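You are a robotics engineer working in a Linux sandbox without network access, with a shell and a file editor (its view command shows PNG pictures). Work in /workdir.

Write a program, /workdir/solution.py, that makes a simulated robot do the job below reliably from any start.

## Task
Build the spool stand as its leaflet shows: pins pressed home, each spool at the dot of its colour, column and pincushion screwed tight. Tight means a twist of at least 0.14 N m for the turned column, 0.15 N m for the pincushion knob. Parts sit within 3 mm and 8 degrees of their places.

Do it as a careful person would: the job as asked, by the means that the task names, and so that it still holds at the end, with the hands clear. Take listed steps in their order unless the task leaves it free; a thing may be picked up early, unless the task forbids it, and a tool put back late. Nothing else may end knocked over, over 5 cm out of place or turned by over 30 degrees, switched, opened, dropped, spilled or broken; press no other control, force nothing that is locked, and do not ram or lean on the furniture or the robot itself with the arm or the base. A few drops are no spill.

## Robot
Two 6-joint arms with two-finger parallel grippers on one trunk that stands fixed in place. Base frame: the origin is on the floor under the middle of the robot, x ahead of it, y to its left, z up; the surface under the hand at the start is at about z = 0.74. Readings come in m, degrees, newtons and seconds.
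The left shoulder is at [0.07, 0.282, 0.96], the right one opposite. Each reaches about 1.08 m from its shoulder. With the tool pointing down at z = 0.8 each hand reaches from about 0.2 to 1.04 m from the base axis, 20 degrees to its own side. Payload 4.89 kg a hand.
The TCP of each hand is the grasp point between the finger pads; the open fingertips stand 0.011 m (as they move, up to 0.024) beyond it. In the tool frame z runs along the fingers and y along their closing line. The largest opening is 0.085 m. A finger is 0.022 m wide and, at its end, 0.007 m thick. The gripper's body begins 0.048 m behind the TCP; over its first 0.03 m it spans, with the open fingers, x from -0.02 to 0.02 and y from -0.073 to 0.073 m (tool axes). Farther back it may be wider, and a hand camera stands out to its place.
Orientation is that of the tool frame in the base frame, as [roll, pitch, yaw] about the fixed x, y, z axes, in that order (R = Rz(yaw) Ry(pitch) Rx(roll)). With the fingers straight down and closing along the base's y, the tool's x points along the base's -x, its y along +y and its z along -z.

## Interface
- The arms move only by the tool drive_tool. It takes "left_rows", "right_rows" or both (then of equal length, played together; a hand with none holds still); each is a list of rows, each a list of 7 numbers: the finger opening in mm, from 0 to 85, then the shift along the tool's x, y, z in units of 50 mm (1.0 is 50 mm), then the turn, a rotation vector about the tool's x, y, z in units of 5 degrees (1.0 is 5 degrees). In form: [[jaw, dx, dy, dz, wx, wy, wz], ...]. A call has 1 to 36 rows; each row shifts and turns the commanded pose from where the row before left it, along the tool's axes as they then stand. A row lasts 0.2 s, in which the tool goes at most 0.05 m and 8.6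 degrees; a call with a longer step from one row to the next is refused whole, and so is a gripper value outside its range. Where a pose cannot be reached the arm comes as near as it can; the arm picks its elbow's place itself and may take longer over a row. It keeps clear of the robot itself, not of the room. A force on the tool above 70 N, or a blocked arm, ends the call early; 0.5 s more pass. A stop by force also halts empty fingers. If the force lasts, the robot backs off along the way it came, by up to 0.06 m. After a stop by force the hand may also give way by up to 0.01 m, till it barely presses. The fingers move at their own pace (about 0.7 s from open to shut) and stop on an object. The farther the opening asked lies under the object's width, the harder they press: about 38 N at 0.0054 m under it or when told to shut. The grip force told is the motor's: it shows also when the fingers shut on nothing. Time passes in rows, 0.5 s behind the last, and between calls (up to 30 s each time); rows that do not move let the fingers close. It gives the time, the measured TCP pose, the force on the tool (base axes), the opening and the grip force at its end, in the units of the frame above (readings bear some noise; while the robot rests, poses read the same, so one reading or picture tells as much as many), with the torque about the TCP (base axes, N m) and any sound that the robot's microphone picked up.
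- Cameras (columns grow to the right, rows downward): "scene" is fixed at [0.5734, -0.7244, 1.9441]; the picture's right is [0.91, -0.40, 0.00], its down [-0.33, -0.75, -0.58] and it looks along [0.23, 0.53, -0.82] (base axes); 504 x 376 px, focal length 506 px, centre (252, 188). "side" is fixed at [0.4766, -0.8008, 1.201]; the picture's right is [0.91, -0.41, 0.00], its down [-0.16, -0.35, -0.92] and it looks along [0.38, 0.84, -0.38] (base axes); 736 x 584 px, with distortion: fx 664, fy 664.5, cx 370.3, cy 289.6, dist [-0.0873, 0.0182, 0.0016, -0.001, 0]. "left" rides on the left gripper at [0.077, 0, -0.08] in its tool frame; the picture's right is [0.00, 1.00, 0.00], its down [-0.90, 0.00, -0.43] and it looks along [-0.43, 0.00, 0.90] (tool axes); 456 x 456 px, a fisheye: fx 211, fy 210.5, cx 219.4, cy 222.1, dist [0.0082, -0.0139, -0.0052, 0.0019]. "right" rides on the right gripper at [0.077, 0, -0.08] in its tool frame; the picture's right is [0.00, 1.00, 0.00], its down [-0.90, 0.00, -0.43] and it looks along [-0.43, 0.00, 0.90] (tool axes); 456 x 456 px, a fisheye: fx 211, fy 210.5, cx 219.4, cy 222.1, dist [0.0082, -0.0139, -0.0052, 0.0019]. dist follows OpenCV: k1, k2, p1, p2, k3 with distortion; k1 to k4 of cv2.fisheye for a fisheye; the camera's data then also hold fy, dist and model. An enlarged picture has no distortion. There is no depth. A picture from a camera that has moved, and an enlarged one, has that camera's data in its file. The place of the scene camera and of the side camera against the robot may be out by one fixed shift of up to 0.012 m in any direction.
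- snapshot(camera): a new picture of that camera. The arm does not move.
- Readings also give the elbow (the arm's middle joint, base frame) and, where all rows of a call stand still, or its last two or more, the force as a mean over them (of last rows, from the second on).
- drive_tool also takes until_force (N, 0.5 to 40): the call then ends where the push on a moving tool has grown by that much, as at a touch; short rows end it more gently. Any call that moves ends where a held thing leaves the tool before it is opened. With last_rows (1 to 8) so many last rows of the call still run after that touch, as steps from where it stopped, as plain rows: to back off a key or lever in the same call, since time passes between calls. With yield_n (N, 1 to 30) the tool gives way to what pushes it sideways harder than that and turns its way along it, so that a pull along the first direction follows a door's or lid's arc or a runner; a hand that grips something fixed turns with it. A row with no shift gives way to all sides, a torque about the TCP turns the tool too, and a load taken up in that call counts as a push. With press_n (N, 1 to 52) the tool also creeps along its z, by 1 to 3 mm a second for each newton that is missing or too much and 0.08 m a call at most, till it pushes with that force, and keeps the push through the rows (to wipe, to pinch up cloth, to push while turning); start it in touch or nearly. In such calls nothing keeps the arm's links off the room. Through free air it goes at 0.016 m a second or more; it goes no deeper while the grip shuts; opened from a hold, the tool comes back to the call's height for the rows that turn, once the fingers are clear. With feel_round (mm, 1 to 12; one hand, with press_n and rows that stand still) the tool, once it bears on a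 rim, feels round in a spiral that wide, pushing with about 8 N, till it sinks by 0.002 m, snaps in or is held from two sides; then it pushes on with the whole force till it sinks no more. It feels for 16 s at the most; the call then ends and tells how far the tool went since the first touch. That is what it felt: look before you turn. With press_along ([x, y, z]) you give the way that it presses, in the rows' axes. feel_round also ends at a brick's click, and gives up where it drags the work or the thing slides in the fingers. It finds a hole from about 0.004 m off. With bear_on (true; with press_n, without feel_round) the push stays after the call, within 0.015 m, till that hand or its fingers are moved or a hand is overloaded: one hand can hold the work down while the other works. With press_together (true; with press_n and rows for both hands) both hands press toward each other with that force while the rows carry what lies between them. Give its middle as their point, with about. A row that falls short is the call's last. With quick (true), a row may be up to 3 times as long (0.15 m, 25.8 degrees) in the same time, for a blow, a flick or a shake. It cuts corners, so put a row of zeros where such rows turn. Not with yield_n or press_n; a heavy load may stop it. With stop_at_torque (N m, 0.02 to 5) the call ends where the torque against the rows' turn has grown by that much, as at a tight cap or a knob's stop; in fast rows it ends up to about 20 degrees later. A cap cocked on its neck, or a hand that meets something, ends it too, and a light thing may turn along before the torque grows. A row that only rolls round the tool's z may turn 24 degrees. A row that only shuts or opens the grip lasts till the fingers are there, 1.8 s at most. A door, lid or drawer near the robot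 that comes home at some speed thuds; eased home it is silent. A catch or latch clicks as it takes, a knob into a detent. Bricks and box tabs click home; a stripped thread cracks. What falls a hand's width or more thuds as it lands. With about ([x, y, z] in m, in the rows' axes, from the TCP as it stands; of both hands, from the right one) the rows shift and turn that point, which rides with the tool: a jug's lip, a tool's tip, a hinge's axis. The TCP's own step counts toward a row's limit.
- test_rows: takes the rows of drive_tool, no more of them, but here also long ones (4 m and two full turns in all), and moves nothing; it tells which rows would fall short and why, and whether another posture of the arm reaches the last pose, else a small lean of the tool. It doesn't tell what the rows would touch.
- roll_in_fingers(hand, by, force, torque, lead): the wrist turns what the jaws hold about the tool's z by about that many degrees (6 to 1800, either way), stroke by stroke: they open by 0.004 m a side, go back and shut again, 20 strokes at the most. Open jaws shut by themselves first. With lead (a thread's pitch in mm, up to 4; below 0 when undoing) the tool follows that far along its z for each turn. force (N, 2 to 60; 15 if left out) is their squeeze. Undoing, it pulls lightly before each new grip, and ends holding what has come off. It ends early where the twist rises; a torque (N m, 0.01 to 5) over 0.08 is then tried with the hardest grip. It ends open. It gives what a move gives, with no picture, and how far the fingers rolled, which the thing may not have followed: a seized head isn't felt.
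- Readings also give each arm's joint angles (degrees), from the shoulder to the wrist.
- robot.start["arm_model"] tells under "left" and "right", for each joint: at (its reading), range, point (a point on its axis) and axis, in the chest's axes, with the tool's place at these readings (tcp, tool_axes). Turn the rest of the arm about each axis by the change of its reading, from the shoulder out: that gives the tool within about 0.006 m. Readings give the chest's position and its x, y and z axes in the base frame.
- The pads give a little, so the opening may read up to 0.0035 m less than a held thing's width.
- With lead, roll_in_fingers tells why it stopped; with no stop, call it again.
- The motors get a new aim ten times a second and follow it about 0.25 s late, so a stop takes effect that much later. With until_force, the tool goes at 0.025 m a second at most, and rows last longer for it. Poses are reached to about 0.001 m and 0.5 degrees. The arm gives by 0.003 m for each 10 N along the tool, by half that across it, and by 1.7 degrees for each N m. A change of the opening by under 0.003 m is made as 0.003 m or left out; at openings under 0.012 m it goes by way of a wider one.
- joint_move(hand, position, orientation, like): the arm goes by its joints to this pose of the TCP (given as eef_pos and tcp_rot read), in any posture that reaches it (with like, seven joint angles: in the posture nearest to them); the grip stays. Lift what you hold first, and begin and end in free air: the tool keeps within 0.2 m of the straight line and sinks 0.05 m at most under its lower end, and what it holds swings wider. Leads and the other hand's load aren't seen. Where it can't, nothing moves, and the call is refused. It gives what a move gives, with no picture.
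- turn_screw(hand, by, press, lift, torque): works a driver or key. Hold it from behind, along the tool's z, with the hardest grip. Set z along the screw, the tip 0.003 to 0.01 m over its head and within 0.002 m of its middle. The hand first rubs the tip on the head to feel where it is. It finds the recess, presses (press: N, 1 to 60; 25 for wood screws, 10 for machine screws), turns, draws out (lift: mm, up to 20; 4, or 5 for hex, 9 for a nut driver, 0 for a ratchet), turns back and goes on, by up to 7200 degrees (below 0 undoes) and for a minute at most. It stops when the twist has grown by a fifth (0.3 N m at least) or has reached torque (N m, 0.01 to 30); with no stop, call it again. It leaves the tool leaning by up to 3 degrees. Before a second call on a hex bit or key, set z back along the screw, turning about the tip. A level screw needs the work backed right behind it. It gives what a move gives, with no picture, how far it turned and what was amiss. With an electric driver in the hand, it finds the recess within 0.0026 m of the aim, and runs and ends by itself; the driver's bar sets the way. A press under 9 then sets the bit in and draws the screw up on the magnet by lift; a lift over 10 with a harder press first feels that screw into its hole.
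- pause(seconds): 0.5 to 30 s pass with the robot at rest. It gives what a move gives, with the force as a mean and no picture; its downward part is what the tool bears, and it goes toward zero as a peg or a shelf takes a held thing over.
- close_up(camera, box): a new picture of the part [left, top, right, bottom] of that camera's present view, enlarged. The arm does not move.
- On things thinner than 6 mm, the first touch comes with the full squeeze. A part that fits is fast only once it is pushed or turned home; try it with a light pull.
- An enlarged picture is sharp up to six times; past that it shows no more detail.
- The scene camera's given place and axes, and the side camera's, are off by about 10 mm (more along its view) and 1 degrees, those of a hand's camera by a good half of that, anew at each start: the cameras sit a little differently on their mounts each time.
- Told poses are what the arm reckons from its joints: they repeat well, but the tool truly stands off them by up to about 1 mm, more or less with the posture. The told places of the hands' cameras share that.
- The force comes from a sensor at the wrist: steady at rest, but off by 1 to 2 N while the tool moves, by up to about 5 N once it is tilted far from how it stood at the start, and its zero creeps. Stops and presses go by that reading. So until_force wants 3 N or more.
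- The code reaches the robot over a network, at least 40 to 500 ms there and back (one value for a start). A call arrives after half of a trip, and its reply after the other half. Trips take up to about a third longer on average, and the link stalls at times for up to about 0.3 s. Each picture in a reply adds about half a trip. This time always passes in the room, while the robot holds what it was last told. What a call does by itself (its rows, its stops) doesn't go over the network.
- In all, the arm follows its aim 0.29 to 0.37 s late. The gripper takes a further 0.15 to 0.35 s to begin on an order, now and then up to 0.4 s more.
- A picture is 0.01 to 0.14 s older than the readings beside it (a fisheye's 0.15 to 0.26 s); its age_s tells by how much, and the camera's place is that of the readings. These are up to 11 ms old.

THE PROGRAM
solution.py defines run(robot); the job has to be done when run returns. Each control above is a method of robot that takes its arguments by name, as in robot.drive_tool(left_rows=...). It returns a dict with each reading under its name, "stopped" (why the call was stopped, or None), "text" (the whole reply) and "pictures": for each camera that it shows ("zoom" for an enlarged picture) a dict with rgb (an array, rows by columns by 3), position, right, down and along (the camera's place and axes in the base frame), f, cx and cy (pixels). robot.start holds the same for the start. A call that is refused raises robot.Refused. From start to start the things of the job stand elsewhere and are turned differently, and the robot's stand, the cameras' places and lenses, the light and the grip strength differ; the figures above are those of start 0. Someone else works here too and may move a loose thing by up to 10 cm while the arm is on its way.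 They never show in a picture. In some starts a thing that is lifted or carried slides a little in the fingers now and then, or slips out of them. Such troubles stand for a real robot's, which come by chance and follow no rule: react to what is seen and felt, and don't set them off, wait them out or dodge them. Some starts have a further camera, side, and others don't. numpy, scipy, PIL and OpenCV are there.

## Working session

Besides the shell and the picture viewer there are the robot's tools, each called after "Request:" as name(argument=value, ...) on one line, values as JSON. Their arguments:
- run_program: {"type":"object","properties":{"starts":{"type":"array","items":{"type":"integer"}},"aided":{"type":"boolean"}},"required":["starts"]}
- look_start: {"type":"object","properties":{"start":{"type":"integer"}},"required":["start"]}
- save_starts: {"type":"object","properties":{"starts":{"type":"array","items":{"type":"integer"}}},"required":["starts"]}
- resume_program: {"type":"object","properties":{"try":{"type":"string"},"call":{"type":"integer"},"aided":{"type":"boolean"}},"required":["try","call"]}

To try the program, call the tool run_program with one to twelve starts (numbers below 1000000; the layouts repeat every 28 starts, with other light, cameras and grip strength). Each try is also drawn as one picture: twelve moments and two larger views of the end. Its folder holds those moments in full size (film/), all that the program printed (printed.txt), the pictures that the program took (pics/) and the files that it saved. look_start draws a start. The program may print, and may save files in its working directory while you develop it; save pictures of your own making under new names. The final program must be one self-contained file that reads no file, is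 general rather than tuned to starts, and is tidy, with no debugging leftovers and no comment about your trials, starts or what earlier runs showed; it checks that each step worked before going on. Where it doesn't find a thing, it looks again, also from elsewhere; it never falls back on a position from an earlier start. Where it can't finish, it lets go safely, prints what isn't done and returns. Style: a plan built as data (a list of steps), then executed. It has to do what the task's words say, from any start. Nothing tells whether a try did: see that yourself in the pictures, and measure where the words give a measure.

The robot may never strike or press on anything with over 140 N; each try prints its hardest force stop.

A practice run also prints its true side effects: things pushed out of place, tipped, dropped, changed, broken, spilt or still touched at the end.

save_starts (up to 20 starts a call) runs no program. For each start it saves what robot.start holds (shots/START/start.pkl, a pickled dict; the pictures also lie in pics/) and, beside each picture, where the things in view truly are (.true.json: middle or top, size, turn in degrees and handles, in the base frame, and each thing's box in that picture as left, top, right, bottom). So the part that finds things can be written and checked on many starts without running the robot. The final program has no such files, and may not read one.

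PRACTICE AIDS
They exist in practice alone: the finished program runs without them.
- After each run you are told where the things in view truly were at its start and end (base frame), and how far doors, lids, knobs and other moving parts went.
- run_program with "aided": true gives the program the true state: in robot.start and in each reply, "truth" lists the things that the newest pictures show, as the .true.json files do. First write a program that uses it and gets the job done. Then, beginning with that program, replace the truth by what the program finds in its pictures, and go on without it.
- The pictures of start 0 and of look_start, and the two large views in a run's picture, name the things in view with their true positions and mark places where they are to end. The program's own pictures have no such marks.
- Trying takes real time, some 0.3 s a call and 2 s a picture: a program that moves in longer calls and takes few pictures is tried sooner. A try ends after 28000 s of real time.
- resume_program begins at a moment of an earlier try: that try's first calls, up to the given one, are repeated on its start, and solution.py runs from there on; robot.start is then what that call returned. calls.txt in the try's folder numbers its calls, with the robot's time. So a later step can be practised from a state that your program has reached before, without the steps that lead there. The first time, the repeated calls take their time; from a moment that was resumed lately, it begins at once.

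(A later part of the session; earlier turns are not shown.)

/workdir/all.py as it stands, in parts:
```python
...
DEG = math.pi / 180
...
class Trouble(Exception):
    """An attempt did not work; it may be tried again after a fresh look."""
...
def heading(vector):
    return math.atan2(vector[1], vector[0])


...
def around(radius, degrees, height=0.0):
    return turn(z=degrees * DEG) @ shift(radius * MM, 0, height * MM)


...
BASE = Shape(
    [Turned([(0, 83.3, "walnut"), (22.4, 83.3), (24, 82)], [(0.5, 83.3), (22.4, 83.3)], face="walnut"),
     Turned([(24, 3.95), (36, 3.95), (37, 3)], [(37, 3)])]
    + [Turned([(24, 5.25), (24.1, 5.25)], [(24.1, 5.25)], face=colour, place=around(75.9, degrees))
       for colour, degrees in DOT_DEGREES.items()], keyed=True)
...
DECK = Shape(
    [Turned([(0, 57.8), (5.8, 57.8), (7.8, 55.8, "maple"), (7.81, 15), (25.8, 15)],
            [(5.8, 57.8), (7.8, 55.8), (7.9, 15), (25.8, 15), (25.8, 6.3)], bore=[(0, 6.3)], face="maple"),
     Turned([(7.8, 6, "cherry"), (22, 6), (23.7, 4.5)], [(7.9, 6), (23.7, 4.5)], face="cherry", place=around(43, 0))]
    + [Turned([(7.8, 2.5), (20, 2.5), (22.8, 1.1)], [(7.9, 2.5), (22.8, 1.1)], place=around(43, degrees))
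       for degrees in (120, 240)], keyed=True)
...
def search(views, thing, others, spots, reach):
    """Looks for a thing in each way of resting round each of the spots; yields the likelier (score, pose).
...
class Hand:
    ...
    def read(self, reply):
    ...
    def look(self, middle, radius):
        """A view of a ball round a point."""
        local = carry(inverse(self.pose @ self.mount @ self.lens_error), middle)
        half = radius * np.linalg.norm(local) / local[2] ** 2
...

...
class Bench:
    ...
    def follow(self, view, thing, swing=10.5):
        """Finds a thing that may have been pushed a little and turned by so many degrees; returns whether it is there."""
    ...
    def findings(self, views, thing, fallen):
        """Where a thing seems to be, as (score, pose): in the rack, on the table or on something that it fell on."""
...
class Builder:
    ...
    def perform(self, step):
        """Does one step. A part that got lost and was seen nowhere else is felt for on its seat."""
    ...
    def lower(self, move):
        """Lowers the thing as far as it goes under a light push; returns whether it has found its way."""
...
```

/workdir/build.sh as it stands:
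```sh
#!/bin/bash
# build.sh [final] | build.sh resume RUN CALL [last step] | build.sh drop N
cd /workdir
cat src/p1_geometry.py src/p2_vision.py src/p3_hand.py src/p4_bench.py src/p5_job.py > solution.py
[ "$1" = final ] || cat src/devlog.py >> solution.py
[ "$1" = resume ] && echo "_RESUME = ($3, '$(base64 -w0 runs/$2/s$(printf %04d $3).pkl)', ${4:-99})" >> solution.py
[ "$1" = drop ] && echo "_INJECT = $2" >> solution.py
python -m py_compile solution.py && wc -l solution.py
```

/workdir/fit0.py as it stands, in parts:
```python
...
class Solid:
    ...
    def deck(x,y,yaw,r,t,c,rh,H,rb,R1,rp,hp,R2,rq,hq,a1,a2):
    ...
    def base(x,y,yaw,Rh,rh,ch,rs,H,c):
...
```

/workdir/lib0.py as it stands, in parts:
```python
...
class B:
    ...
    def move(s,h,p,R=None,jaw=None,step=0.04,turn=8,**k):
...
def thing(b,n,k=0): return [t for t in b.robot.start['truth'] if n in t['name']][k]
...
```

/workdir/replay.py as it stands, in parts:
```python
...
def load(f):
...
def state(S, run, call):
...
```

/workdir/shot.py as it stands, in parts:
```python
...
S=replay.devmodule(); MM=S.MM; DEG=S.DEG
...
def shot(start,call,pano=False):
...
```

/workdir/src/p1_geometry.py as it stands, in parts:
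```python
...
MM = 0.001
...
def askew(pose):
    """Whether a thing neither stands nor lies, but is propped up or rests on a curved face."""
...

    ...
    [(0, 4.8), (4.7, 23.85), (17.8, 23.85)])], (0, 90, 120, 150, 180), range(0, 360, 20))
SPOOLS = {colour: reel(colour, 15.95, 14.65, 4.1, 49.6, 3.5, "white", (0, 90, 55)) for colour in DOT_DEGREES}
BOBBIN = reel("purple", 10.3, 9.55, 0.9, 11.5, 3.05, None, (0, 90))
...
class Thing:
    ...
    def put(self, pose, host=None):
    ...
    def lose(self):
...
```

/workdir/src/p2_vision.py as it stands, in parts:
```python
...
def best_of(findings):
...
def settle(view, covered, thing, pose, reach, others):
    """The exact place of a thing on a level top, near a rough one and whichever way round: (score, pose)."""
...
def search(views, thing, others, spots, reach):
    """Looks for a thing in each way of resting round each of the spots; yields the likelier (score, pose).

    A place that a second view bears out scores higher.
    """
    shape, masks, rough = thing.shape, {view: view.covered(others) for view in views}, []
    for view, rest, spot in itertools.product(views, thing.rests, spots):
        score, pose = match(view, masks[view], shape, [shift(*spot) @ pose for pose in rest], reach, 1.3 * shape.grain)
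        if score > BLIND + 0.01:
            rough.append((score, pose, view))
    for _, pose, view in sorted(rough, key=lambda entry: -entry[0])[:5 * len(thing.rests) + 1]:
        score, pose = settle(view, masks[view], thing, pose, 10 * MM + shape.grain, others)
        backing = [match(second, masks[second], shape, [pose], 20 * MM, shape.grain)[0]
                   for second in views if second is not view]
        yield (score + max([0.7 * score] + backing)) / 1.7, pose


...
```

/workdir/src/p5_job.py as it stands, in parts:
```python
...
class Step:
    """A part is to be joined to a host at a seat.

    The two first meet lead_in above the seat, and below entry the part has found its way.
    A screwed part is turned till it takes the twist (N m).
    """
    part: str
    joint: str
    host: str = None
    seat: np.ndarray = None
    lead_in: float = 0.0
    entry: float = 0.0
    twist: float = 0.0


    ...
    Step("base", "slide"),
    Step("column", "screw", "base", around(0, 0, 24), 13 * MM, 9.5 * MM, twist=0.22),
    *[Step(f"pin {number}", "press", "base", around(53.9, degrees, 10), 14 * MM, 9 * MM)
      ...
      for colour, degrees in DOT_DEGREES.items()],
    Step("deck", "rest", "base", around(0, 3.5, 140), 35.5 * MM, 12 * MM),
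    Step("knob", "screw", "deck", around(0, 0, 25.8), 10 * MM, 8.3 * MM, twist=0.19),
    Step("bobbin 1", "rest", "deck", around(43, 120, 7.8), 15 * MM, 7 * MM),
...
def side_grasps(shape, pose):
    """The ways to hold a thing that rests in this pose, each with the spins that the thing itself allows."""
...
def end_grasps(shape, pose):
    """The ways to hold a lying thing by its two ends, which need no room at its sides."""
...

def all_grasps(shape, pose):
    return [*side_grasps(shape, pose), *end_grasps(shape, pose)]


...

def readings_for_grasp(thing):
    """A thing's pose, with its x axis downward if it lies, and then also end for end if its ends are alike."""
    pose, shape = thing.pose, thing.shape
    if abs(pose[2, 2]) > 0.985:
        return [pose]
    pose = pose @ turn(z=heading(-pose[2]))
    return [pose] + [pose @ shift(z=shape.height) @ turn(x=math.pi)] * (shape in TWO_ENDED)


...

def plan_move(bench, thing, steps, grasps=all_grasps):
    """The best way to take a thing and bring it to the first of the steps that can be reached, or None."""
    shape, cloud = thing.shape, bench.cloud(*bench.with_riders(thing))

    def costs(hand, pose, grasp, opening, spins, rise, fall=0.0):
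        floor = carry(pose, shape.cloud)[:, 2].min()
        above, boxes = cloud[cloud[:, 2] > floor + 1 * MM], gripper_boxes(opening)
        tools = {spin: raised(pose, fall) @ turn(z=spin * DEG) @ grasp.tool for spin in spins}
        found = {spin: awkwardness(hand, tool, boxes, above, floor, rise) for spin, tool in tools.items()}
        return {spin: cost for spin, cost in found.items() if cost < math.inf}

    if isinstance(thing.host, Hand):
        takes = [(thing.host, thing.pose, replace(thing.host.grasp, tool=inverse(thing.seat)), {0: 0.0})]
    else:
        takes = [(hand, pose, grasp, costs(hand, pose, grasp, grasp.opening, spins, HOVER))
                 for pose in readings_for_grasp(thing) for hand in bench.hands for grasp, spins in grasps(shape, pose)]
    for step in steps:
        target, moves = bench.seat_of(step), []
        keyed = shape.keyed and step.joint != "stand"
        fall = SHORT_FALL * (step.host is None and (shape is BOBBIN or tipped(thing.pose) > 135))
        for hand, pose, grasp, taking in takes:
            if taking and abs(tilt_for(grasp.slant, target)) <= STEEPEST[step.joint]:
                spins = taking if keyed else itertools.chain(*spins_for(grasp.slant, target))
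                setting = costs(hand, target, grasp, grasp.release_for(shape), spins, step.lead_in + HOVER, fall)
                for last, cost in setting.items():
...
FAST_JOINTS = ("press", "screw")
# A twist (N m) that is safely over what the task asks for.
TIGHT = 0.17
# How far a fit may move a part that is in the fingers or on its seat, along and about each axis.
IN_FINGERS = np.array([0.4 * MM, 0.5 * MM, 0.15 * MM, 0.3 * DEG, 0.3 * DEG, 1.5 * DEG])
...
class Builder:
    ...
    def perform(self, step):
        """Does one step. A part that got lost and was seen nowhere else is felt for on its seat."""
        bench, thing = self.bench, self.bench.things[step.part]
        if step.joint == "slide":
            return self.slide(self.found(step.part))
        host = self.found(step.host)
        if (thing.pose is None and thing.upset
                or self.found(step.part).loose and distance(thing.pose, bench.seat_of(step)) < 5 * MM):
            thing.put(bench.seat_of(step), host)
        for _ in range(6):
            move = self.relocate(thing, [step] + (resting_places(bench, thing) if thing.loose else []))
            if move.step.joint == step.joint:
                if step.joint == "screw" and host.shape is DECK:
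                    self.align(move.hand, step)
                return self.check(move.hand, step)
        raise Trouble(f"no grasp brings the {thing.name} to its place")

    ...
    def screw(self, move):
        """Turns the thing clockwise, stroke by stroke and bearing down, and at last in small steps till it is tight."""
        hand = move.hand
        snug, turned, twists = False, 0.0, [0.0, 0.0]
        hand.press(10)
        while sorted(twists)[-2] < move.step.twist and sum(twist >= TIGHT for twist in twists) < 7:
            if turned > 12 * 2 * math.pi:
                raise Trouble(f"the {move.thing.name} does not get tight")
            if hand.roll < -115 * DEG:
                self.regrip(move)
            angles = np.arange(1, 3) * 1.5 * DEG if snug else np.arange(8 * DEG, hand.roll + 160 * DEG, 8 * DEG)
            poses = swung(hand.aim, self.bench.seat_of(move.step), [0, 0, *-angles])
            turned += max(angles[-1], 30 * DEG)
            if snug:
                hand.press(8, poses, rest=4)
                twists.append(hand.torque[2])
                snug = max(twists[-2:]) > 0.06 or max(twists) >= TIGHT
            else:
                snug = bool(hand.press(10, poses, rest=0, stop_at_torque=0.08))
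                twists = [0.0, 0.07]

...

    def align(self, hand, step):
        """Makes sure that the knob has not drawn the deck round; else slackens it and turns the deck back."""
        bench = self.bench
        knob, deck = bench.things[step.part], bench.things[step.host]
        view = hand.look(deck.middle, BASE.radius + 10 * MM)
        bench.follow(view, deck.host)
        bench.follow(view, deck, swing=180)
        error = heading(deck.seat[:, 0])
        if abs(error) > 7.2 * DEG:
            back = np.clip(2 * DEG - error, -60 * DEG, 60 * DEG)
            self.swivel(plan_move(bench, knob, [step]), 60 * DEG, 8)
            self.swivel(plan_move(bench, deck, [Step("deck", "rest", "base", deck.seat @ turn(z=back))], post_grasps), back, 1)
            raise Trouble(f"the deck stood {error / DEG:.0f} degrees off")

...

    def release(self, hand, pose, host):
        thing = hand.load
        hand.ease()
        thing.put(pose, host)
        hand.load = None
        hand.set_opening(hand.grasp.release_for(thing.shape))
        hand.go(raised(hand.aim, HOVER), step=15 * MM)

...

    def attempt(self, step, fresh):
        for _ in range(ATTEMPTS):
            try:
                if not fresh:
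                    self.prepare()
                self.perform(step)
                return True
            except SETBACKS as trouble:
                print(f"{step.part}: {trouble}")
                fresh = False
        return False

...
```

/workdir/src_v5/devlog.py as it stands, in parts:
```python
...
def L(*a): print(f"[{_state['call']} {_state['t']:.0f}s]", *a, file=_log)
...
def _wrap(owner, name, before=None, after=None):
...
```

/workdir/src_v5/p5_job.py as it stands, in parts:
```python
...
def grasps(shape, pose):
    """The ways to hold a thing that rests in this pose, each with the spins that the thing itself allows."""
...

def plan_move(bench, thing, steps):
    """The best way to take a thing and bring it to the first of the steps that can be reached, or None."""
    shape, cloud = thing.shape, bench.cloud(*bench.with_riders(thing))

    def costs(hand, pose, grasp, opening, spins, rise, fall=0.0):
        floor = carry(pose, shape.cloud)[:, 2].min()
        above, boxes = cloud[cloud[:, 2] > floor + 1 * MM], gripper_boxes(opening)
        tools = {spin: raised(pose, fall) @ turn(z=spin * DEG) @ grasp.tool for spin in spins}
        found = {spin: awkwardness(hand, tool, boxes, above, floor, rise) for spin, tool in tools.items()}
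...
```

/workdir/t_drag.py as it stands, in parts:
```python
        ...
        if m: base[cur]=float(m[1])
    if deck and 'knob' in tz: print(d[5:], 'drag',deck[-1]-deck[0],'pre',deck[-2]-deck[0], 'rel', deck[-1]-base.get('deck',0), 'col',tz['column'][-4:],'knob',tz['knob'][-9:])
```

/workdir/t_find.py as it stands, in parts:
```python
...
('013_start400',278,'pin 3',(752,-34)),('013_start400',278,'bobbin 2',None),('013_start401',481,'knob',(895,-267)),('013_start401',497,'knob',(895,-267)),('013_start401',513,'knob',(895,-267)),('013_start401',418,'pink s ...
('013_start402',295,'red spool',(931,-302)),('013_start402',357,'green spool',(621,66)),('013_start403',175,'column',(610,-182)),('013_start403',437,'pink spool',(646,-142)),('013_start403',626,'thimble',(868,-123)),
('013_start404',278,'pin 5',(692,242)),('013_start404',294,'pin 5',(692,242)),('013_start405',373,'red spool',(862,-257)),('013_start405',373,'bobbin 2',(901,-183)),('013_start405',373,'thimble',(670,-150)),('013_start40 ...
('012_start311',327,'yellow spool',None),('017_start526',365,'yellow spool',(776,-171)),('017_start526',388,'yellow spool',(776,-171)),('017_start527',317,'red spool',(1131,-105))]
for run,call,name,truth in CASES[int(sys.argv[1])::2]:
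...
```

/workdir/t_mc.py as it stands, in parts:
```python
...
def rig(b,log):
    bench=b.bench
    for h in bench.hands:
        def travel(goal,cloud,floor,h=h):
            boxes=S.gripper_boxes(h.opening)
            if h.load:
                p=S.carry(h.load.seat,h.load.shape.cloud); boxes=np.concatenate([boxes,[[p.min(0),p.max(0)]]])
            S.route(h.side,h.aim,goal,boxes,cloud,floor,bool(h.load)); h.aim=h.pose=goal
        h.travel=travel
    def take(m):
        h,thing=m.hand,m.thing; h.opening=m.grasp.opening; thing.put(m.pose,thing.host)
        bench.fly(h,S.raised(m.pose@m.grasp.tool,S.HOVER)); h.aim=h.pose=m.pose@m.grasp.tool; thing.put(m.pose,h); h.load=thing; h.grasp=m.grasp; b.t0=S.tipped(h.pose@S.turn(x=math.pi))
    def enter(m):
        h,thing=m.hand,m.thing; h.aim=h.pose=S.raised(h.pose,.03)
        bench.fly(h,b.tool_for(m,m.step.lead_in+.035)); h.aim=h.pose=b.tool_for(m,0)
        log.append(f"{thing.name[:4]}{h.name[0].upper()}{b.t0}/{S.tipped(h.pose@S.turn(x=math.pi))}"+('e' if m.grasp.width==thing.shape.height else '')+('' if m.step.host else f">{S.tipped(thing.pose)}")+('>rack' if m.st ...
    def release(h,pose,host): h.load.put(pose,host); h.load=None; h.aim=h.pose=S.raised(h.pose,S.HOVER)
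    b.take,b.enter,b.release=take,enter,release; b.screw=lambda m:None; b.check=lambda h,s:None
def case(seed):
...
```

```bash
cd /workdir && python - <<'EOF'
def sub(f,a,b):
    s=open(f).read(); assert s.count(a)==1,(f,a,s.count(a)); open(f,'w').write(s.replace(a,b))
sub('src/p1_geometry.py','(0, 90, 55)','(0, 90, 65)')
sub('src/p2_vision.py','''    A place that a second view bears out scores higher.
''','''    A place that a second view bears out scores higher, and a thing that would stand askew lower.
''')
sub('src/p2_vision.py','''    for _, pose, view in sorted(rough, key=lambda entry: -entry[0])[:5 * len(thing.rests) + 1]:
        score, pose = settle(view, masks[view], thing, pose, 10 * MM + shape.grain, others)
''','''    for _, guess, view in sorted(rough, key=lambda entry: -entry[0])[:5 * len(thing.rests) + 1]:
        score, pose = settle(view, masks[view], thing, guess, 10 * MM + shape.grain, others)
''')
sub('src/p2_vision.py','''backing)) / 1.7, pose''','''backing)) / 1.7 - 0.08 * askew(guess), pose''')
EOF
export OMP_NUM_THREADS=1; (timeout 560 python t_close.py 0 > tmp/sw0.txt 2>&1 & timeout 560 python t_close.py 1 > tmp/sw1.txt 2>&1; wait); cat tmp/sw[01].txt | cut -c1-210
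cat > t_p527.py <<'EOF'
from t_mc import *
for run,call,name,pic in (('017_start527',319,'red spool',None),('017_start526',408,'yellow spool',390)):
    b=replay.state(S,run,call); bench=b.bench; t=bench.things[name]; step=next(s for s in S.PLAN if s.part==name)
    if pic:
        b2,h,v=shot(run,pic); t2=b2.bench.things[name]; t2.lose(); t.put(S.best_of(b2.bench.findings([v],t2,True))[1])
    log=[]; rig(b,log)
    try: b.perform(step); ok='ok'
    except S.Trouble as e: ok='FAIL '+str(e)
    print(run,ok,log)
EOF
python t_p527.py
```

```text
015_start401 484 knob 5s 0.70 [896, -267, 759] 154 | 0.69 [896, -267, 759] 153 | 0.69 [896, -267, 759] 153 | 0.69 [896, -267, 759] 154 << ] tipped 180 truth-est [2.1 2.  1. ] tilt 154
015_start401 540 knob 4s 0.56 [608, -181, 760] 123 | 0.55 [608, -181, 760] 123 | 0.55 [608, -181, 760] 123 | 0.49 [607, -181, 763] 90 << ped 90 truth-est [-14.2  -4.5  -3.6] tilt 122
015_start401 582 knob 4s 0.57 [608, -181, 760] 123 | 0.55 [608, -181, 760] 123 | 0.55 [608, -181, 760] 123 | 0.47 [607, -181, 763] 90 << ped 90 truth-est [-14.2  -4.6  -3.9] tilt 122
015_start401 624 knob 5s 0.56 [608, -181, 760] 123 | 0.56 [608, -181, 760] 123 | 0.56 [608, -181, 760] 123 | 0.56 [608, -181, 760] 123 << ped 90 truth-est [-14.1  -4.   -3.9] tilt 122
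017_start509 322 yellow spool 1s 0.65 [747, -190, 765] 0 | 0.65 [747, -190, 765] 0 << 90.5  764.5] tipped 0 truth-est [0.1 0.5 0.5]
017_start510 320 green spool 1s 0.68 [787, -338, 765] 0 | 0.68 [787, -338, 765] 0 << 38.4  764.9] tipped 0 truth-est [0.8 0.4 0.1]
017_start511 431 pink spool 1s 0.61 [699, -53, 789] 0 | 0.15 [698, -54, 786] 78 << .6 789.3] tipped 0 truth-est [-0.4 -0.4 -0.3]
017_start526 370 yellow spool 3s 0.41 [776, -175, 769] 46 | 0.40 [776, -175, 769] 46 | 0.29 [782, -172, 756] 90 | 0.27 [778, -153, 765] 0 << 
017_start526 408 yellow spool 2s 0.55 [775, -172, 768] 52 | 0.55 [775, -172, 769] 52 | 0.31 [781, -176, 756] 90 | 0.26 [782, -165, 765] 0 << 
017_start527 319 red spool 2s 0.68 [1133, -106, 754] 90 | 0.66 [1131, -105, 758] 89 | 0.66 [1133, -106, 754] 90 | 0.59 [1133, -106, 755] 90 <<  tipped 90 truth-est [-0.6  0.3 -0.7] tilt 90
017_start529 330 red spool 1s 0.73 [826, -292, 765] 0 | 0.73 [826, -292, 765] 0 << 6  764.6] tipped 0 truth-est [ 0.5 -0.4  0.4]
017_start531 367 pink spool 2s 0.77 [753, -128, 765] 0 | 0.53 [767, -121, 769] 42 | 0.25 [764, -116, 769] 45 << 8  764.8] tipped 0 truth-est [-0.  -0.2  0.2]
015_start401 505 knob 5s 0.69 [896, -267, 759] 154 | 0.69 [896, -267, 759] 153 | 0.67 [896, -267, 759] 154 | 0.61 [896, -270, 760] 148 << ] tipped 180 truth-est [2.2 1.8 0.9] tilt 154
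015_start401 561 knob 5s 0.56 [608, -181, 760] 123 | 0.56 [608, -181, 760] 123 | 0.56 [608, -181, 760] 123 | 0.49 [607, -181, 763] 90 << ped 90 truth-est [-14.6  -4.4  -3.9] tilt 122
015_start401 603 knob 5s 0.56 [608, -181, 760] 123 | 0.56 [608, -181, 760] 123 | 0.56 [608, -181, 760] 123 | 0.56 [608, -181, 760] 123 << ped 90 truth-est [-14.2  -4.2  -3.9] tilt 122
016_start401 484 knob 5s 0.71 [896, -267, 759] 154 | 0.71 [896, -267, 759] 153 | 0.70 [896, -267, 759] 155 | 0.64 [896, -270, 760] 149 << ipped 154 truth-est [-0.7 -0.2 -0.4] tilt 154
017_start509 385 blue spool 3s 0.62 [847, -28, 756] 90 | 0.46 [842, -24, 759] 103 | 0.29 [851, -29, 765] 0 <<  tipped 90 truth-est [ 0.4 -0.   0.4] tilt 90
017_start510 417 knob 6s 0.73 [833, -83, 759] 0 | 0.73 [833, -83, 759] 0 | 0.38 [831, -89, 764] 90 | 0.36 [828, -88, 758] 180 << -83.4 758.7] tipped 0 truth-est [0.9 0.4 0.3]
017_start525 406 red spool 3s 0.71 [660, -205, 755] 90 | 0.68 [660, -205, 756] 92 | 0.66 [660, -205, 755] 92 | 0.47 [657, -205, 756] 90 <<  tipped 90 truth-est [-1.1  0.1  0.6] tilt 90
017_start526 390 yellow spool 3s 0.62 [775, -172, 767] 52 | 0.57 [776, -173, 767] 44 | 0.31 [778, -157, 765] 0 | 0.28 [781, -156, 765] 0 << 
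017_start527 89 yellow spool 2s 0.74 [648, 109, 764] 0 | 0.74 [648, 109, 764] 0 << .  764.4] tipped 0 truth-est [-0.3 -1.   0.6]
017_start528 475 pink spool 2s 0.64 [813, -283, 756] 90 | 0.60 [813, -283, 757] 90 | 0.50 [813, -283, 757] 90 | 0.45 [813, -283, 757] 91 <<  tipped 90 truth-est [-0.1  0.6 -0.6] tilt 90
017_start529 465 knob 5s 0.66 [883, -328, 759] 0 | 0.66 [883, -328, 759] 0 | 0.30 [880, -322, 764] 90 | 0.29 [878, -323, 759] 180 << 9  758.8] tipped 0 truth-est [ 0.1 -0.1  0.2]
017_start531 447 knob 5s 0.69 [804, -48, 759] 0 | 0.69 [804, -48, 759] 0 | 0.33 [800, -51, 759] 180 | 0.33 [800, -51, 759] 180 << .9 758.7] tipped 0 truth-est [-0.3 -0.1  0.3]
017_start527 FAIL the red spool cannot be taken and set down []
017_start526 ok ['yellR23/30']
```

```bash
cd /workdir && ls tmp/mc* 2>/dev/null; export OMP_NUM_THREADS=1; (timeout 570 python t_mc.py 0 400 2 > tmp/mcA.txt 2>&1 & timeout 570 python t_mc.py 1 400 2 > tmp/mcB.txt 2>&1; wait); cat tmp/mc[AB].txt | wc -l; cat tmp/mc[AB].txt | grep -c FAIL;  cat tmp/mc[AB].txt | grep -v " ok " | cut -c1-170; grep -h "[0-9]e" tmp/mc[AB].txt | cut -c1-150 | head -20
```

```text
90
0
Traceback (most recent call last):
  File "all.py", line 1008, in picture
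    return self.robot.close_up(camera=self.name, box=[round(value) for value in box])["pictures"]["zoom"]
           ^^^^^^^^^^^^^^^^^^^
AttributeError: 'NoneType' object has no attribute 'close_up'

During handling of the above exception, another exception occurred:

Traceback (most recent call last):
  File "/workdir/t_mc.py", line 48, in <module>
    for seed in range(*map(int,sys.argv[1:])): case(seed)
                                               ~~~~^^^^^^
  File "/workdir/t_mc.py", line 43, in case
    try: b.perform(step); ok='ok'
         ~~~~~~~~~^^^^^^
  File "all.py", line 1577, in perform
    self.align(move.hand, step)
    ~~~~~~~~~~^^^^^^^^^^^^^^^^^
  File "all.py", line 1788, in align
    view = hand.look(deck.middle, BASE.radius + 10 * MM)
  File "all.py", line 1016, in look
    return View(self.picture(local[:2] / local[2] - half, local[:2] / local[2] + half), self)
                ~~~~~~~~~~~~^^^^^^^^^^^^^^^^^^^^^^^^^^^^^^^^^^^^^^^^^^^^^^^^^^^^^^^^^^
  File "all.py", line 1009, in picture
    except self.robot.Refused as refusal:
           ^^^^^^^^^^^^^^^^^^
AttributeError: 'NoneType' object has no attribute 'Refused'
Traceback (most recent call last):
  File "all.py", line 1008, in picture
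    return self.robot.close_up(camera=self.name, box=[round(value) for value in box])["pictures"]["zoom"]
           ^^^^^^^^^^^^^^^^^^^
AttributeError: 'NoneType' object has no attribute 'close_up'

During handling of the above exception, another exception occurred:

Traceback (most recent call last):
  File "/workdir/t_mc.py", line 48, in <module>
    for seed in range(*map(int,sys.argv[1:])): case(seed)
                                               ~~~~^^^^^^
  File "/workdir/t_mc.py", line 43, in case
    try: b.perform(step); ok='ok'
         ~~~~~~~~~^^^^^^
  File "all.py", line 1577, in perform
    self.align(move.hand, step)
    ~~~~~~~~~~^^^^^^^^^^^^^^^^^
  File "all.py", line 1788, in align
    view = hand.look(deck.middle, BASE.radius + 10 * MM)
  File "all.py", line 1016, in look
    return View(self.picture(local[:2] / local[2] - half, local[:2] / local[2] + half), self)
                ~~~~~~~~~~~~^^^^^^^^^^^^^^^^^^^^^^^^^^^^^^^^^^^^^^^^^^^^^^^^^^^^^^^^^^
  File "all.py", line 1009, in picture
    except self.robot.Refused as refusal:
           ^^^^^^^^^^^^^^^^^^
AttributeError: 'NoneType' object has no attribute 'Refused'
6 402 203 pin 3 90 [735, 83] gap 5 2s ok pin L0/0e>90 pin L45/45
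12 405 453 red spool 90 [850, -252] gap 4 4s ok red R0/0e>90 red R61/30
26 409 574 thimble 90 [959, -259] gap 50 2s ok thimR0/0e>90 thimL61/30
52 411 359 yellow spool 90 [679, 35] gap 4 4s ok yellR0/0e>90 yellL61/30
60 305 507 bobbin 1 90 [955, -499] gap 146 4s ok bobbR45/0e>90 bobbR45/45>0 bobbR15/15
```

```bash
cd /workdir && sed -i 's/b.check=lambda h,s:None/b.check=b.align=lambda h,s:None/' t_mc.py && python - <<'EOF'
import pickle
for run,call in (('017_start525',613),('017_start529',554)):
    f=f'runs/{run}/s{call:04d}.pkl'; st=pickle.load(open(f,'rb')); print(st['step']); st['step']=13; pickle.dump(st,open(f,'wb'))
EOF
cat >> src/devlog.py <<'EOF'
_wrap(Builder, 'swivel', lambda b, m, a, p: L(' swivel', m and m.thing.name, round(a / DEG)))
_wrap(Builder, 'align', None, lambda r, m, b, h, s: L(' aligned', round(heading(b.bench.things['deck'].seat[:, 0]) / DEG, 1)))
EOF
./build.sh resume 017_start525 613 15; export OMP_NUM_THREADS=1; (nohup timeout 1500 python t_mc.py 0 500 1 > tmp/mcA.txt 2>&1 &)
```

```text
14
14
2011 solution.py
```

Request:
resume_program(try="017_start525", call=613, aided=true)

```text
start 525: the program ran to its end; ended at 1901 s after 420 calls; force stops 0; side effects: none; picture: runs/018_start525/film.png
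truly, at the start (base frame, m): spool stand base middle [0.85, 0.029, 0.758], turned -85.0 degrees; red quilting spool middle [0.693, -0.195, 0.765], turned -138.0 degrees; yellow quilting spool middle [0.686, 0.001, 0.765], turned 167.0 degrees; green quilting spool middle [0.727, -0.331, 0.765], turned 141.0 degrees; blue quilting spool middle [0.891, -0.159, 0.765], turned -17.0 degrees; pink quilting spool middle [0.832, -0.224, 0.765], turned -57.0 degrees; bobbin deck middle [0.902, 0.345, 0.753], turned -114.0 degrees; steel thimble middle [0.634, 0.038, 0.751], turned -42.0 degrees; full bobbin middle [0.82, -0.138, 0.746], turned -82.0 degrees; full bobbin middle [0.754, -0.117, 0.746], turned -159.0 degrees; turned column middle [0.848, 0.165, 0.756], turned 0.0 degrees; pincushion knob middle [0.99, 0.127, 0.759], turned -12.0 degrees; brass spool pin middle [0.703, 0.369, 0.781], turned 157.0 degrees; brass spool pin middle [0.688, 0.332, 0.781], turned 157.0 degrees; brass spool pin middle [0.673, 0.295, 0.781], turned 157.0 degrees; brass spool pin middle [0.657, 0.258, 0.781], turned 157.0 degrees
truly, at the end (base frame, m): spool stand base middle [0.739, -0.005, 0.758], turned -83.0 degrees; red quilting spool middle [0.684, -0.012, 0.789], turned -96.0 degrees; yellow quilting spool middle [0.728, -0.058, 0.789], turned -144.0 degrees; green quilting spool middle [0.786, -0.031, 0.789], turned -68.0 degrees; blue quilting spool middle [0.778, 0.032, 0.789], turned -19.0 degrees; pink quilting spool middle [0.715, 0.045, 0.789], turned -122.0 degrees; bobbin deck middle [0.738, -0.005, 0.892], turned 34.0 degrees; steel thimble middle [0.634, 0.038, 0.751], turned -42.0 degrees; full bobbin middle [0.82, -0.138, 0.746], turned -82.0 degrees;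 full bobbin middle [0.754, -0.117, 0.746], turned -159.0 degrees; turned column middle [0.739, -0.005, 0.84], turned 46.0 degrees; pincushion knob middle [0.739, -0.005, 0.924], turned 21.0 degrees; brass spool pin middle [0.685, -0.011, 0.785], turned 67.0 degrees; brass spool pin middle [0.728, -0.058, 0.785], turned 139.0 degrees; brass spool pin middle [0.786, -0.031, 0.785], turned 120.0 degrees; brass spool pin middle [0.778, 0.032, 0.785], turned 160.0 degrees
knob: the fingers missed the deck
knob: the deck is nowhere to be seen
knob: the deck is nowhere to be seen
knob: the deck is nowhere to be seen
knob: the deck is nowhere to be seen
knob: the deck is nowhere to be seen
knob: the deck is nowhere to be seen
Not done knob
```

```bash
cd /workdir && W=190 ./lg 018_start525 613 675 | grep -v recognise
```

```text
[613 0s] STEP knob
[613 0s] take knob left slant 0 for screw [738.1 -4.9 904.9]
[615 1356s] fit deck share 0.58 moved [-0.2 -0.1 0. ] turned [ 0. 0. -2.1] at [737.8 -5. 892. ] truth-est [ 0.2 0. -0. ] yaw -25.0 est -162.8
[616 1358s] l n3 [ 738.4 -4.6 1002.8] roll -2.9 F [-0.3 -0.1 0.7] Tz -0.01 gap 62.2 
[617 1362s] l n16 {until_force: 5} [738.9 -4.7 933.1] roll -5.5 F [-0.2 0.3 0.6] Tz 0.01 gap 62.2 
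[618 1364s] l n1 [739. -4.4 933.3] roll -5.5 F [0.2 0.7 0.5] Tz -0.01 gap 47.7 
[619 1366s] l n8 {press_n: 10.7} [739.2 -4.5 933.3] roll -5.4 F [-1.4 1.5 10. ] Tz 0.03 gap 47.7 
[620 1367s] l n21 {press_n: 10.7, stop_at_torque: 0.08} [739.1 -4.4 933. ] roll -6.1 F [-0.7 1.1 1. ] Tz -0.2 gap 47.7 STOP4 torque
[621 1370s] l n8 {press_n: 8.7} [739.3 -4.6 932.6] roll -7.9 F [-1.1 0.9 7.9] Tz 0.29 gap 47.7 
[622 1372s] l n8 {press_n: 8.7} [739.5 -4.9 931.9] roll -11.0 F [-0.8 0.8 8.6] Tz 0.22 gap 47.7 
[622 1372s] left -1.4
[622 1372s] release knob at [737.8 -5. 904.9]
[623 1373s] l n3 [739.5 -4.9 931.9] roll -11.2 F [-0.3 0.5 3.9] Tz 0.21 gap 47.7 
[624 1375s] l n3 [739.4 -4.9 932. ] roll -11.3 F [0.1 0.2 1.6] Tz 0.16 gap 47.7 
[625 1376s] l n1 [739.6 -4.8 932.7] roll -11.8 F [-0.1 0.3 1.3] Tz 0.01 gap 62.2 
[627 1378s] fit base share 0.89 moved [-0. -0.2 0.1] turned [0. 0. 0.3] at [737.8 -5.2 752.3] truth-est [ 0.2 0.2 -0.8] yaw -83.0 est -172.7
[627 1378s] fit deck share 0.83 moved [-0.1 0. -0.1] turned [ 0. 0. 47.5] at [737.8 -5.2 892. ] truth-est [0.2 0.2 0. ] yaw -25.0 est -115.0
[627 1378s] swivel knob 60
[627 1378s] take knob left slant 0 for screw [737.8 -5.2 904.9]
[629 1387s] fit deck share 0.84 moved [ 0.2 0. -0.2] turned [ 0. 0. -0.] at [738. -5.2 891.8] truth-est [0. 0.2 0.2] yaw -25.0 est -115.0
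[630 1389s] l n3 [ 737.5 -4.8 1003.9] roll -2.5 F [ 0. -0.2 1.2] Tz -0.01 gap 62.2 
[631 1393s] l n17 {until_force: 5} [737.6 -4.4 933.4] roll -2.5 F [-0.6 0.2 0.9] Tz 0.01 gap 62.2 
[632 1395s] l n1 [737.9 -3.9 933.6] roll -2.5 F [-0.6 0.7 1. ] Tz -0.01 gap 48.1 
[633 1402s] l n32 {press_n: 9.24} [738.3 -4.6 933.3] roll 57.5 F [-1.6 0.5 9.7] Tz -0.03 gap 47.7 
[633 1402s] release knob at [738.4 -4.2 904.7]
[634 1403s] l n3 [738.3 -4.6 933.3] roll 57.5 F [-0.7 -0. 3.5] Tz -0.04 gap 47.7 
[635 1405s] l n3 [738.3 -4.6 933.3] roll 57.5 F [-0.5 -0.2 1.5] Tz -0.02 gap 47.7 
[636 1406s] l n1 [738.3 -4.7 933.3] roll 57.7 F [-0.5 -0.1 1.2] Tz 0.01 gap 61.4 
[637 1408s] swivel deck -56
[637 1408s] take deck left slant 0 for rest [738. -5.2 878.9]
[639 1411s] fit base share 0.86 moved [ 0.1 -0.2 -0.1] turned [0. 0. 0.1] at [738.1 -5.4 752.2] truth-est [ 0.9 0.4 -0.7] yaw -83.0 est -172.6
[640 1413s] l n3 [717. -49.5 985.9] roll 91.0 F [0.6 0.1 0.6] Tz 0.0 gap 25.5 
[641 1417s] l n17 {until_force: 5} [717.6 -49.7 915.9] roll 91.0 F [-0.1 -0.1 1.1] Tz 0.02 gap 25.5 
[642 1419s] l n1 [717.6 -49.7 915.9] roll 91.0 F [-0.1 -0.1 1.2] Tz 0.02 gap 0.0 
[643 1420s] l n1 [717.6 -49.7 915.9] roll 91.0 F [-0.1 -0.1 1.2] Tz 0.02 gap 25.9 
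[643 1420s] TROUBLE the fingers missed the deck
[643 1420s] PREPARE
[645 1427s] l n1 [ 468.5 240.3 1180.4] roll 7.3 F [0.6 0.3 1.2] Tz 0.0 gap 85.1 
[654 1436s] r n1 [ 466.5 -239.5 1179.3] roll 8.0 F [-1.4 0.4 -0.3] Tz -0.03 gap 85.1 
[660 1436s] fit base share 0.87 moved [ 1.2 -0.7 0.1] turned [0. 0. 0.1] at [739.3 -6.1 752.3] truth-est [-0.3 1.1 -0.8] yaw -83.0 est -172.6
```

```bash
cd /workdir && sed -i "s/tz\['column'\]\[-4:\]/tz['column'][-12:]/; s/,'knob',tz\['knob'\]\[-9:\]//" t_drag.py && python t_drag.py | sed -E 's/ pre [-0-9.]+ rel [-0-9.]+//' | sort -k3 -n; grep -l -i "crack" runs/*/log.txt | head
```

```text
013_start410 drag -8.0 col [-0.01, -0.02, 0.19, 0.22, 0.24]
012_start307 drag -7.0 col [0.04, 0.2, 0.25, 0.26]
012_start300 drag -5.0 col [0.02, 0.03, 0.14, 0.16, 0.19, 0.2, 0.22, 0.23]
012_start304 drag -5.0 col [0.05, 0.04, 0.15, 0.17, 0.23, 0.21, 0.24]
013_start407 drag -5.0 col [0.02, 0.13, 0.15, 0.18, 0.2, 0.22, 0.24]
013_start411 drag -5.0 col [-0.01, 0.17, 0.22, 0.23]
012_start301 drag -4.0 col [0.0, 0.0, 0.14, 0.15, 0.22, 0.23]
012_start308 drag -4.0 col [0.01, 0.01, 0.23, 0.25]
013_start400 drag -4.0 col [0.01, 0.01, 0.14, 0.16, 0.19, 0.17, 0.2, 0.17, 0.25, 0.26]
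017_start531 drag -4.0 col [-0.01, 0.01, 0.09, 0.1, 0.15, 0.19, 0.24, 0.25]
017_start524 drag -3.0 col [0.03, 0.03, 0.16, 0.19, 0.23, 0.23]
017_start530 drag -3.0 col [0.03, 0.04, 0.13, 0.2, 0.24, 0.24]
012_start305 drag -2.0 col [0.0, 0.0, 0.19, 0.21, 0.22, 0.24]
013_start402 drag -2.0 col [-0.01, -0.03, 0.16, 0.18, 0.21, 0.23, 0.24]
013_start409 drag -2.0 col [0.01, 0.0, 0.13, 0.16, 0.18, 0.18, 0.24, 0.23]
017_start511 drag -2.0 col [0.02, 0.18, 0.2, 0.22, 0.23]
012_start303 drag -1.0 col [0.03, 0.03, 0.19, 0.2, 0.22, 0.21, 0.26]
012_start310 drag -1.0 col [0.0, -0.02, 0.15, 0.19, 0.18, 0.21, 0.22, 0.22]
013_start403 drag -1.0 col [0.0, 0.15, 0.17, 0.18, 0.21, 0.21, 0.25, 0.35]
013_start406 drag -1.0 col [0.02, 0.01, 0.11, 0.16, 0.18, 0.19, 0.2, 0.23, 0.37]
017_start509 drag -1.0 col [0.0, 0.11, 0.15, 0.17, 0.18, 0.18, 0.2, 0.24, 0.24]
017_start510 drag -1.0 col [0.0, 0.01, 0.16, 0.19, 0.21, 0.25, 0.21, 0.29]
012_start302 drag 0.0 col [0.02, -0.01, 0.13, 0.15, 0.16, 0.18, 0.0, 0.15, 0.21, 0.21, 0.25, 0.3]
012_start306 drag 0.0 col [-0.01, 0.0, 0.17, 0.17, 0.21, 0.21, 0.22, 0.41]
017_start528 drag 0.0 col [0.01, 0.02, 0.15, 0.22, 0.19, 0.17, 0.25]
017_start529 drag 26.0 col [0.14, 0.17, 0.19, 0.2, 0.25, 0.19, 0.14, 0.12, 0.08, 0.08, 0.19, 0.27]
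017_start525 drag 55.0 col [0.01, -0.02, 0.18, 0.18, 0.2, 0.19, 0.2, 0.14, 0.12, 0.19, 0.2]
```

```bash
cd /workdir && python - <<'EOF'
import glob,re
for d in sorted(glob.glob('runs/01[237]_start*')):
    cur=None; y=[]
    for l in open(d+'/log.txt'):
        m=re.search(r'STEP (.*)',l)
        if m: cur=m.group(1)
        m=re.search(r'fit base.* yaw (-?[\d.]+) est',l)
        if m and cur=='column': y.append(float(m[1]))
    if len(y)>3: print(d[-3:], y[-2]-y[-5] if len(y)>4 else '', y[-1]-y[-2], end=' | ')
EOF
cat tmp/mcA.txt | wc -l; grep -v " ok " tmp/mcA.txt | cut -c1-150
```

```text
300 0.0 -1.0 | 301 0.0 0.0 | 302 0.0 -1.0 | 303 -1.0 0.0 | 304 0.0 -1.0 | 305 0.0 -1.0 | 306 3.0 -1.0 | 307 0.0 0.0 | 308 2.0 0.0 | 310 0.0 0.0 | 311 -1.0 0.0 | 400 0.0 -1.0 | 401 0.0 0.0 | 402 0.0 0.0 | 403 0.0 -1.0 | 404 2.0 -1.0 | 405 -1.0 -1.0 | 406 -1.0 0.0 | 407 -1.0 0.0 | 408 0.0 0.0 | 409 0.0 0.0 | 410 0.0 0.0 | 411 0.0 0.0 | 508 0.0 -1.0 | 509 -1.0 0.0 | 510 0.0 0.0 | 511 0.0 0.0 | 524 0.0 -1.0 | 525 2.0 0.0 | 526 2.0 0.0 | 527 -1.0 0.0 | 528 0.0 0.0 | 529 0.0 0.0 | 530 1.0 0.0 | 531 0.0 0.0 | 500
7 411 213 pin 2 90 [755, 323] gap 5 0s FAIL the pin 2 cannot be taken and set down 
19 405 283 pin 3 90 [704, 129] gap 4 0s FAIL the pin 3 cannot be taken and set down 
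69 300 454 bobbin 2 90 [713, 62] gap 4 0s FAIL the bobbin 2 cannot be taken and set down 
76 403 626 thimble 180 [829, -57] gap 11 1s FAIL the thimble cannot be taken and set down 
129 403 566 bobbin 1 90 [704, 86] gap 4 0s FAIL the bobbin 1 cannot be taken and set down 
137 402 549 bobbin 2 90 [1083, -91] gap 5 0s FAIL the bobbin 2 cannot be taken and set down 
245 411 521 knob 90 [1050, -247] gap 5 0s FAIL the knob cannot be taken and set down 
247 310 160 pin 2 90 [667, 204] gap 5 0s FAIL the pin 2 cannot be taken and set down 
287 410 532 bobbin 2 90 [800, 52] gap 5 0s FAIL the bobbin 2 cannot be taken and set down 
295 305 523 bobbin 2 0 [841, -28] gap 12 1s FAIL the bobbin 2 cannot be taken and set down 
305 310 181 pin 3 90 [669, 212] gap 4 0s FAIL the pin 3 cannot be taken and set down 
327 400 353 pin 5 90 [775, 197] gap 4 0s FAIL the pin 5 cannot be taken and set down 
331 304 375 knob 90 [1053, -367] gap 56 0s FAIL the knob cannot be taken and set down 
345 308 498 bobbin 1 90 [762, -23] gap 10 0s FAIL the bobbin 1 cannot be taken and set down 
347 406 535 thimble 90 [802, -27] gap 4 0s FAIL the thimble cannot be taken and set down 
387 400 74 column 90 [699, 133] gap 7 1s FAIL the column cannot be taken and set down 
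388 402 567 thimble 0 [857, -13] gap 18 1s FAIL the thimble cannot be taken and set down 
```

```bash
cd /workdir && python - <<'EOF'
def sub(f,a,b):
    s=open(f).read(); assert s.count(a)==1,(f,a,s.count(a)); open(f,'w').write(s.replace(a,b))
def cut(f,a,b,new=''):
    s=open(f).read(); i=s.index(a); j=s.index(b,i); open(f,'w').write(s[:i]+new+s[j:])
J='src/p5_job.py'
cut(J,'    def align(self, hand, step):','    def release(self, hand, pose, host):')
cut(J,'def all_grasps','def readings_for_grasp')
sub(J,'def plan_move(bench, thing, steps, grasps=all_grasps):','def plan_move(bench, thing, steps):')
sub(J,'''                 for pose in readings_for_grasp(thing) for hand in bench.hands for grasp, spins in grasps(shape, pose)]''','''                 for pose in readings_for_grasp(thing) for hand in bench.hands
                 for grasp, spins in [*side_grasps(shape, pose), *end_grasps(shape, pose)]]''')
sub(J,'''                if step.joint == "screw" and host.shape is DECK:
                    self.align(move.hand, step)
''','''                if step.joint == "screw" and host.shape is DECK:
                    self.check_heading(move.hand, host)
''')
sub(J,'''    def attempt(self, step, fresh):''','''    def check_heading(self, hand, deck):
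        """Looks whether the deck's thimble post still stands over the red dot."""
        view = hand.look(deck.middle, BASE.radius + 10 * MM)
        self.bench.follow(view, deck.host)
        self.bench.follow(view, deck, swing=180)
        if abs(heading(deck.seat[:, 0])) > 8.5 * DEG:
            raise Trouble("the deck has turned on the column")

    def attempt(self, step, fresh):''')
sub(J,'''    The two first meet lead_in above the seat, and below entry the part has found its way.
    A screwed part is turned till it takes the twist (N m).
''','''    The two first meet lead_in above the seat, and below entry the part has found its way.
''')
sub(J,'''    twist: float = 0.0
''','')
sub(J,''', twist=0.22)''',')')
sub(J,''', twist=0.19)''',')')
sub(J,'around(0, 3.5, 140)','around(0, 2, 140)')
sub(J,'''# A twist (N m) that is safely over what the task asks for.
TIGHT = 0.17
''','''# A thread is tight once it has taken the first twist (N m) again and again, or the second at all.
TIGHT, HOME = 0.17, 0.27
''')
sub(J,'''        while sorted(twists)[-2] < move.step.twist and sum(twist >= TIGHT for twist in twists) < 7:''','''        while max(twists) < HOME and sum(twist >= TIGHT for twist in twists) < 12:''')
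sub(J,'''np.arange(1, 3) * 1.5 * DEG if snug''','''np.arange(1, 3) * DEG if snug''')
sub(J,'''max(angles[-1], 30 * DEG)''','''max(angles[-1], 20 * DEG)''')
sub('src/devlog.py',"_wrap(Builder, 'swivel', lambda b, m, a, p: L(' swivel', m and m.thing.name, round(a / DEG)))\n_wrap(Builder, 'align'","_wrap(Builder, 'check_heading'")
EOF
sed -i 's/b.check=b.align=/b.check=b.check_heading=/' t_mc.py; sed -n '/def screw/,/def release/p' src/p5_job.py
```

```text
    def screw(self, move):
        """Turns the thing clockwise, stroke by stroke and bearing down, and at last in small steps till it is tight."""
        hand = move.hand
        snug, turned, twists = False, 0.0, [0.0, 0.0]
        hand.press(10)
        while max(twists) < HOME and sum(twist >= TIGHT for twist in twists) < 12:
            if turned > 12 * 2 * math.pi:
                raise Trouble(f"the {move.thing.name} does not get tight")
            if hand.roll < -115 * DEG:
                self.regrip(move)
            angles = np.arange(1, 3) * DEG if snug else np.arange(8 * DEG, hand.roll + 160 * DEG, 8 * DEG)
            poses = swung(hand.aim, self.bench.seat_of(move.step), [0, 0, *-angles])
            turned += max(angles[-1], 20 * DEG)
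            if snug:
                hand.press(8, poses, rest=4)
                twists.append(hand.torque[2])
                snug = max(twists[-2:]) > 0.06 or max(twists) >= TIGHT
            else:
                snug = bool(hand.press(10, poses, rest=0, stop_at_torque=0.08))
                twists = [0.0, 0.07]

    def regrip(self, move):
        """Lets go of a thing on its thread, rolls the wrist back and takes hold again, higher if the pads have crept."""
        hand, thing, tool = move.hand, move.thing, move.grasp.tool
        hand.ease()
        height = max(0.0, self.left_to_go(move))
        hand.set_opening(move.grasp.opening)
        self.sight_host(hand, self.bench.things[move.step.host])
        pose = shift(*self.bench.seat_of(move.step)[:3, 3] + height * UP)
        pose = pose @ turn(z=heading(hand.pose[:, 0]) - heading(tool[:, 0]))
        back = 160 * DEG - hand.roll
        hand.drive([pose @ turn(z=angle) @ tool for angle in np.linspace(0, back, math.ceil(back / (22 * DEG)) + 1)])
        hand.tare()
        hand.set_opening(0.0)
        thing.put(pose @ turn(z=back), hand)

    def release(self, hand, pose, host):
```

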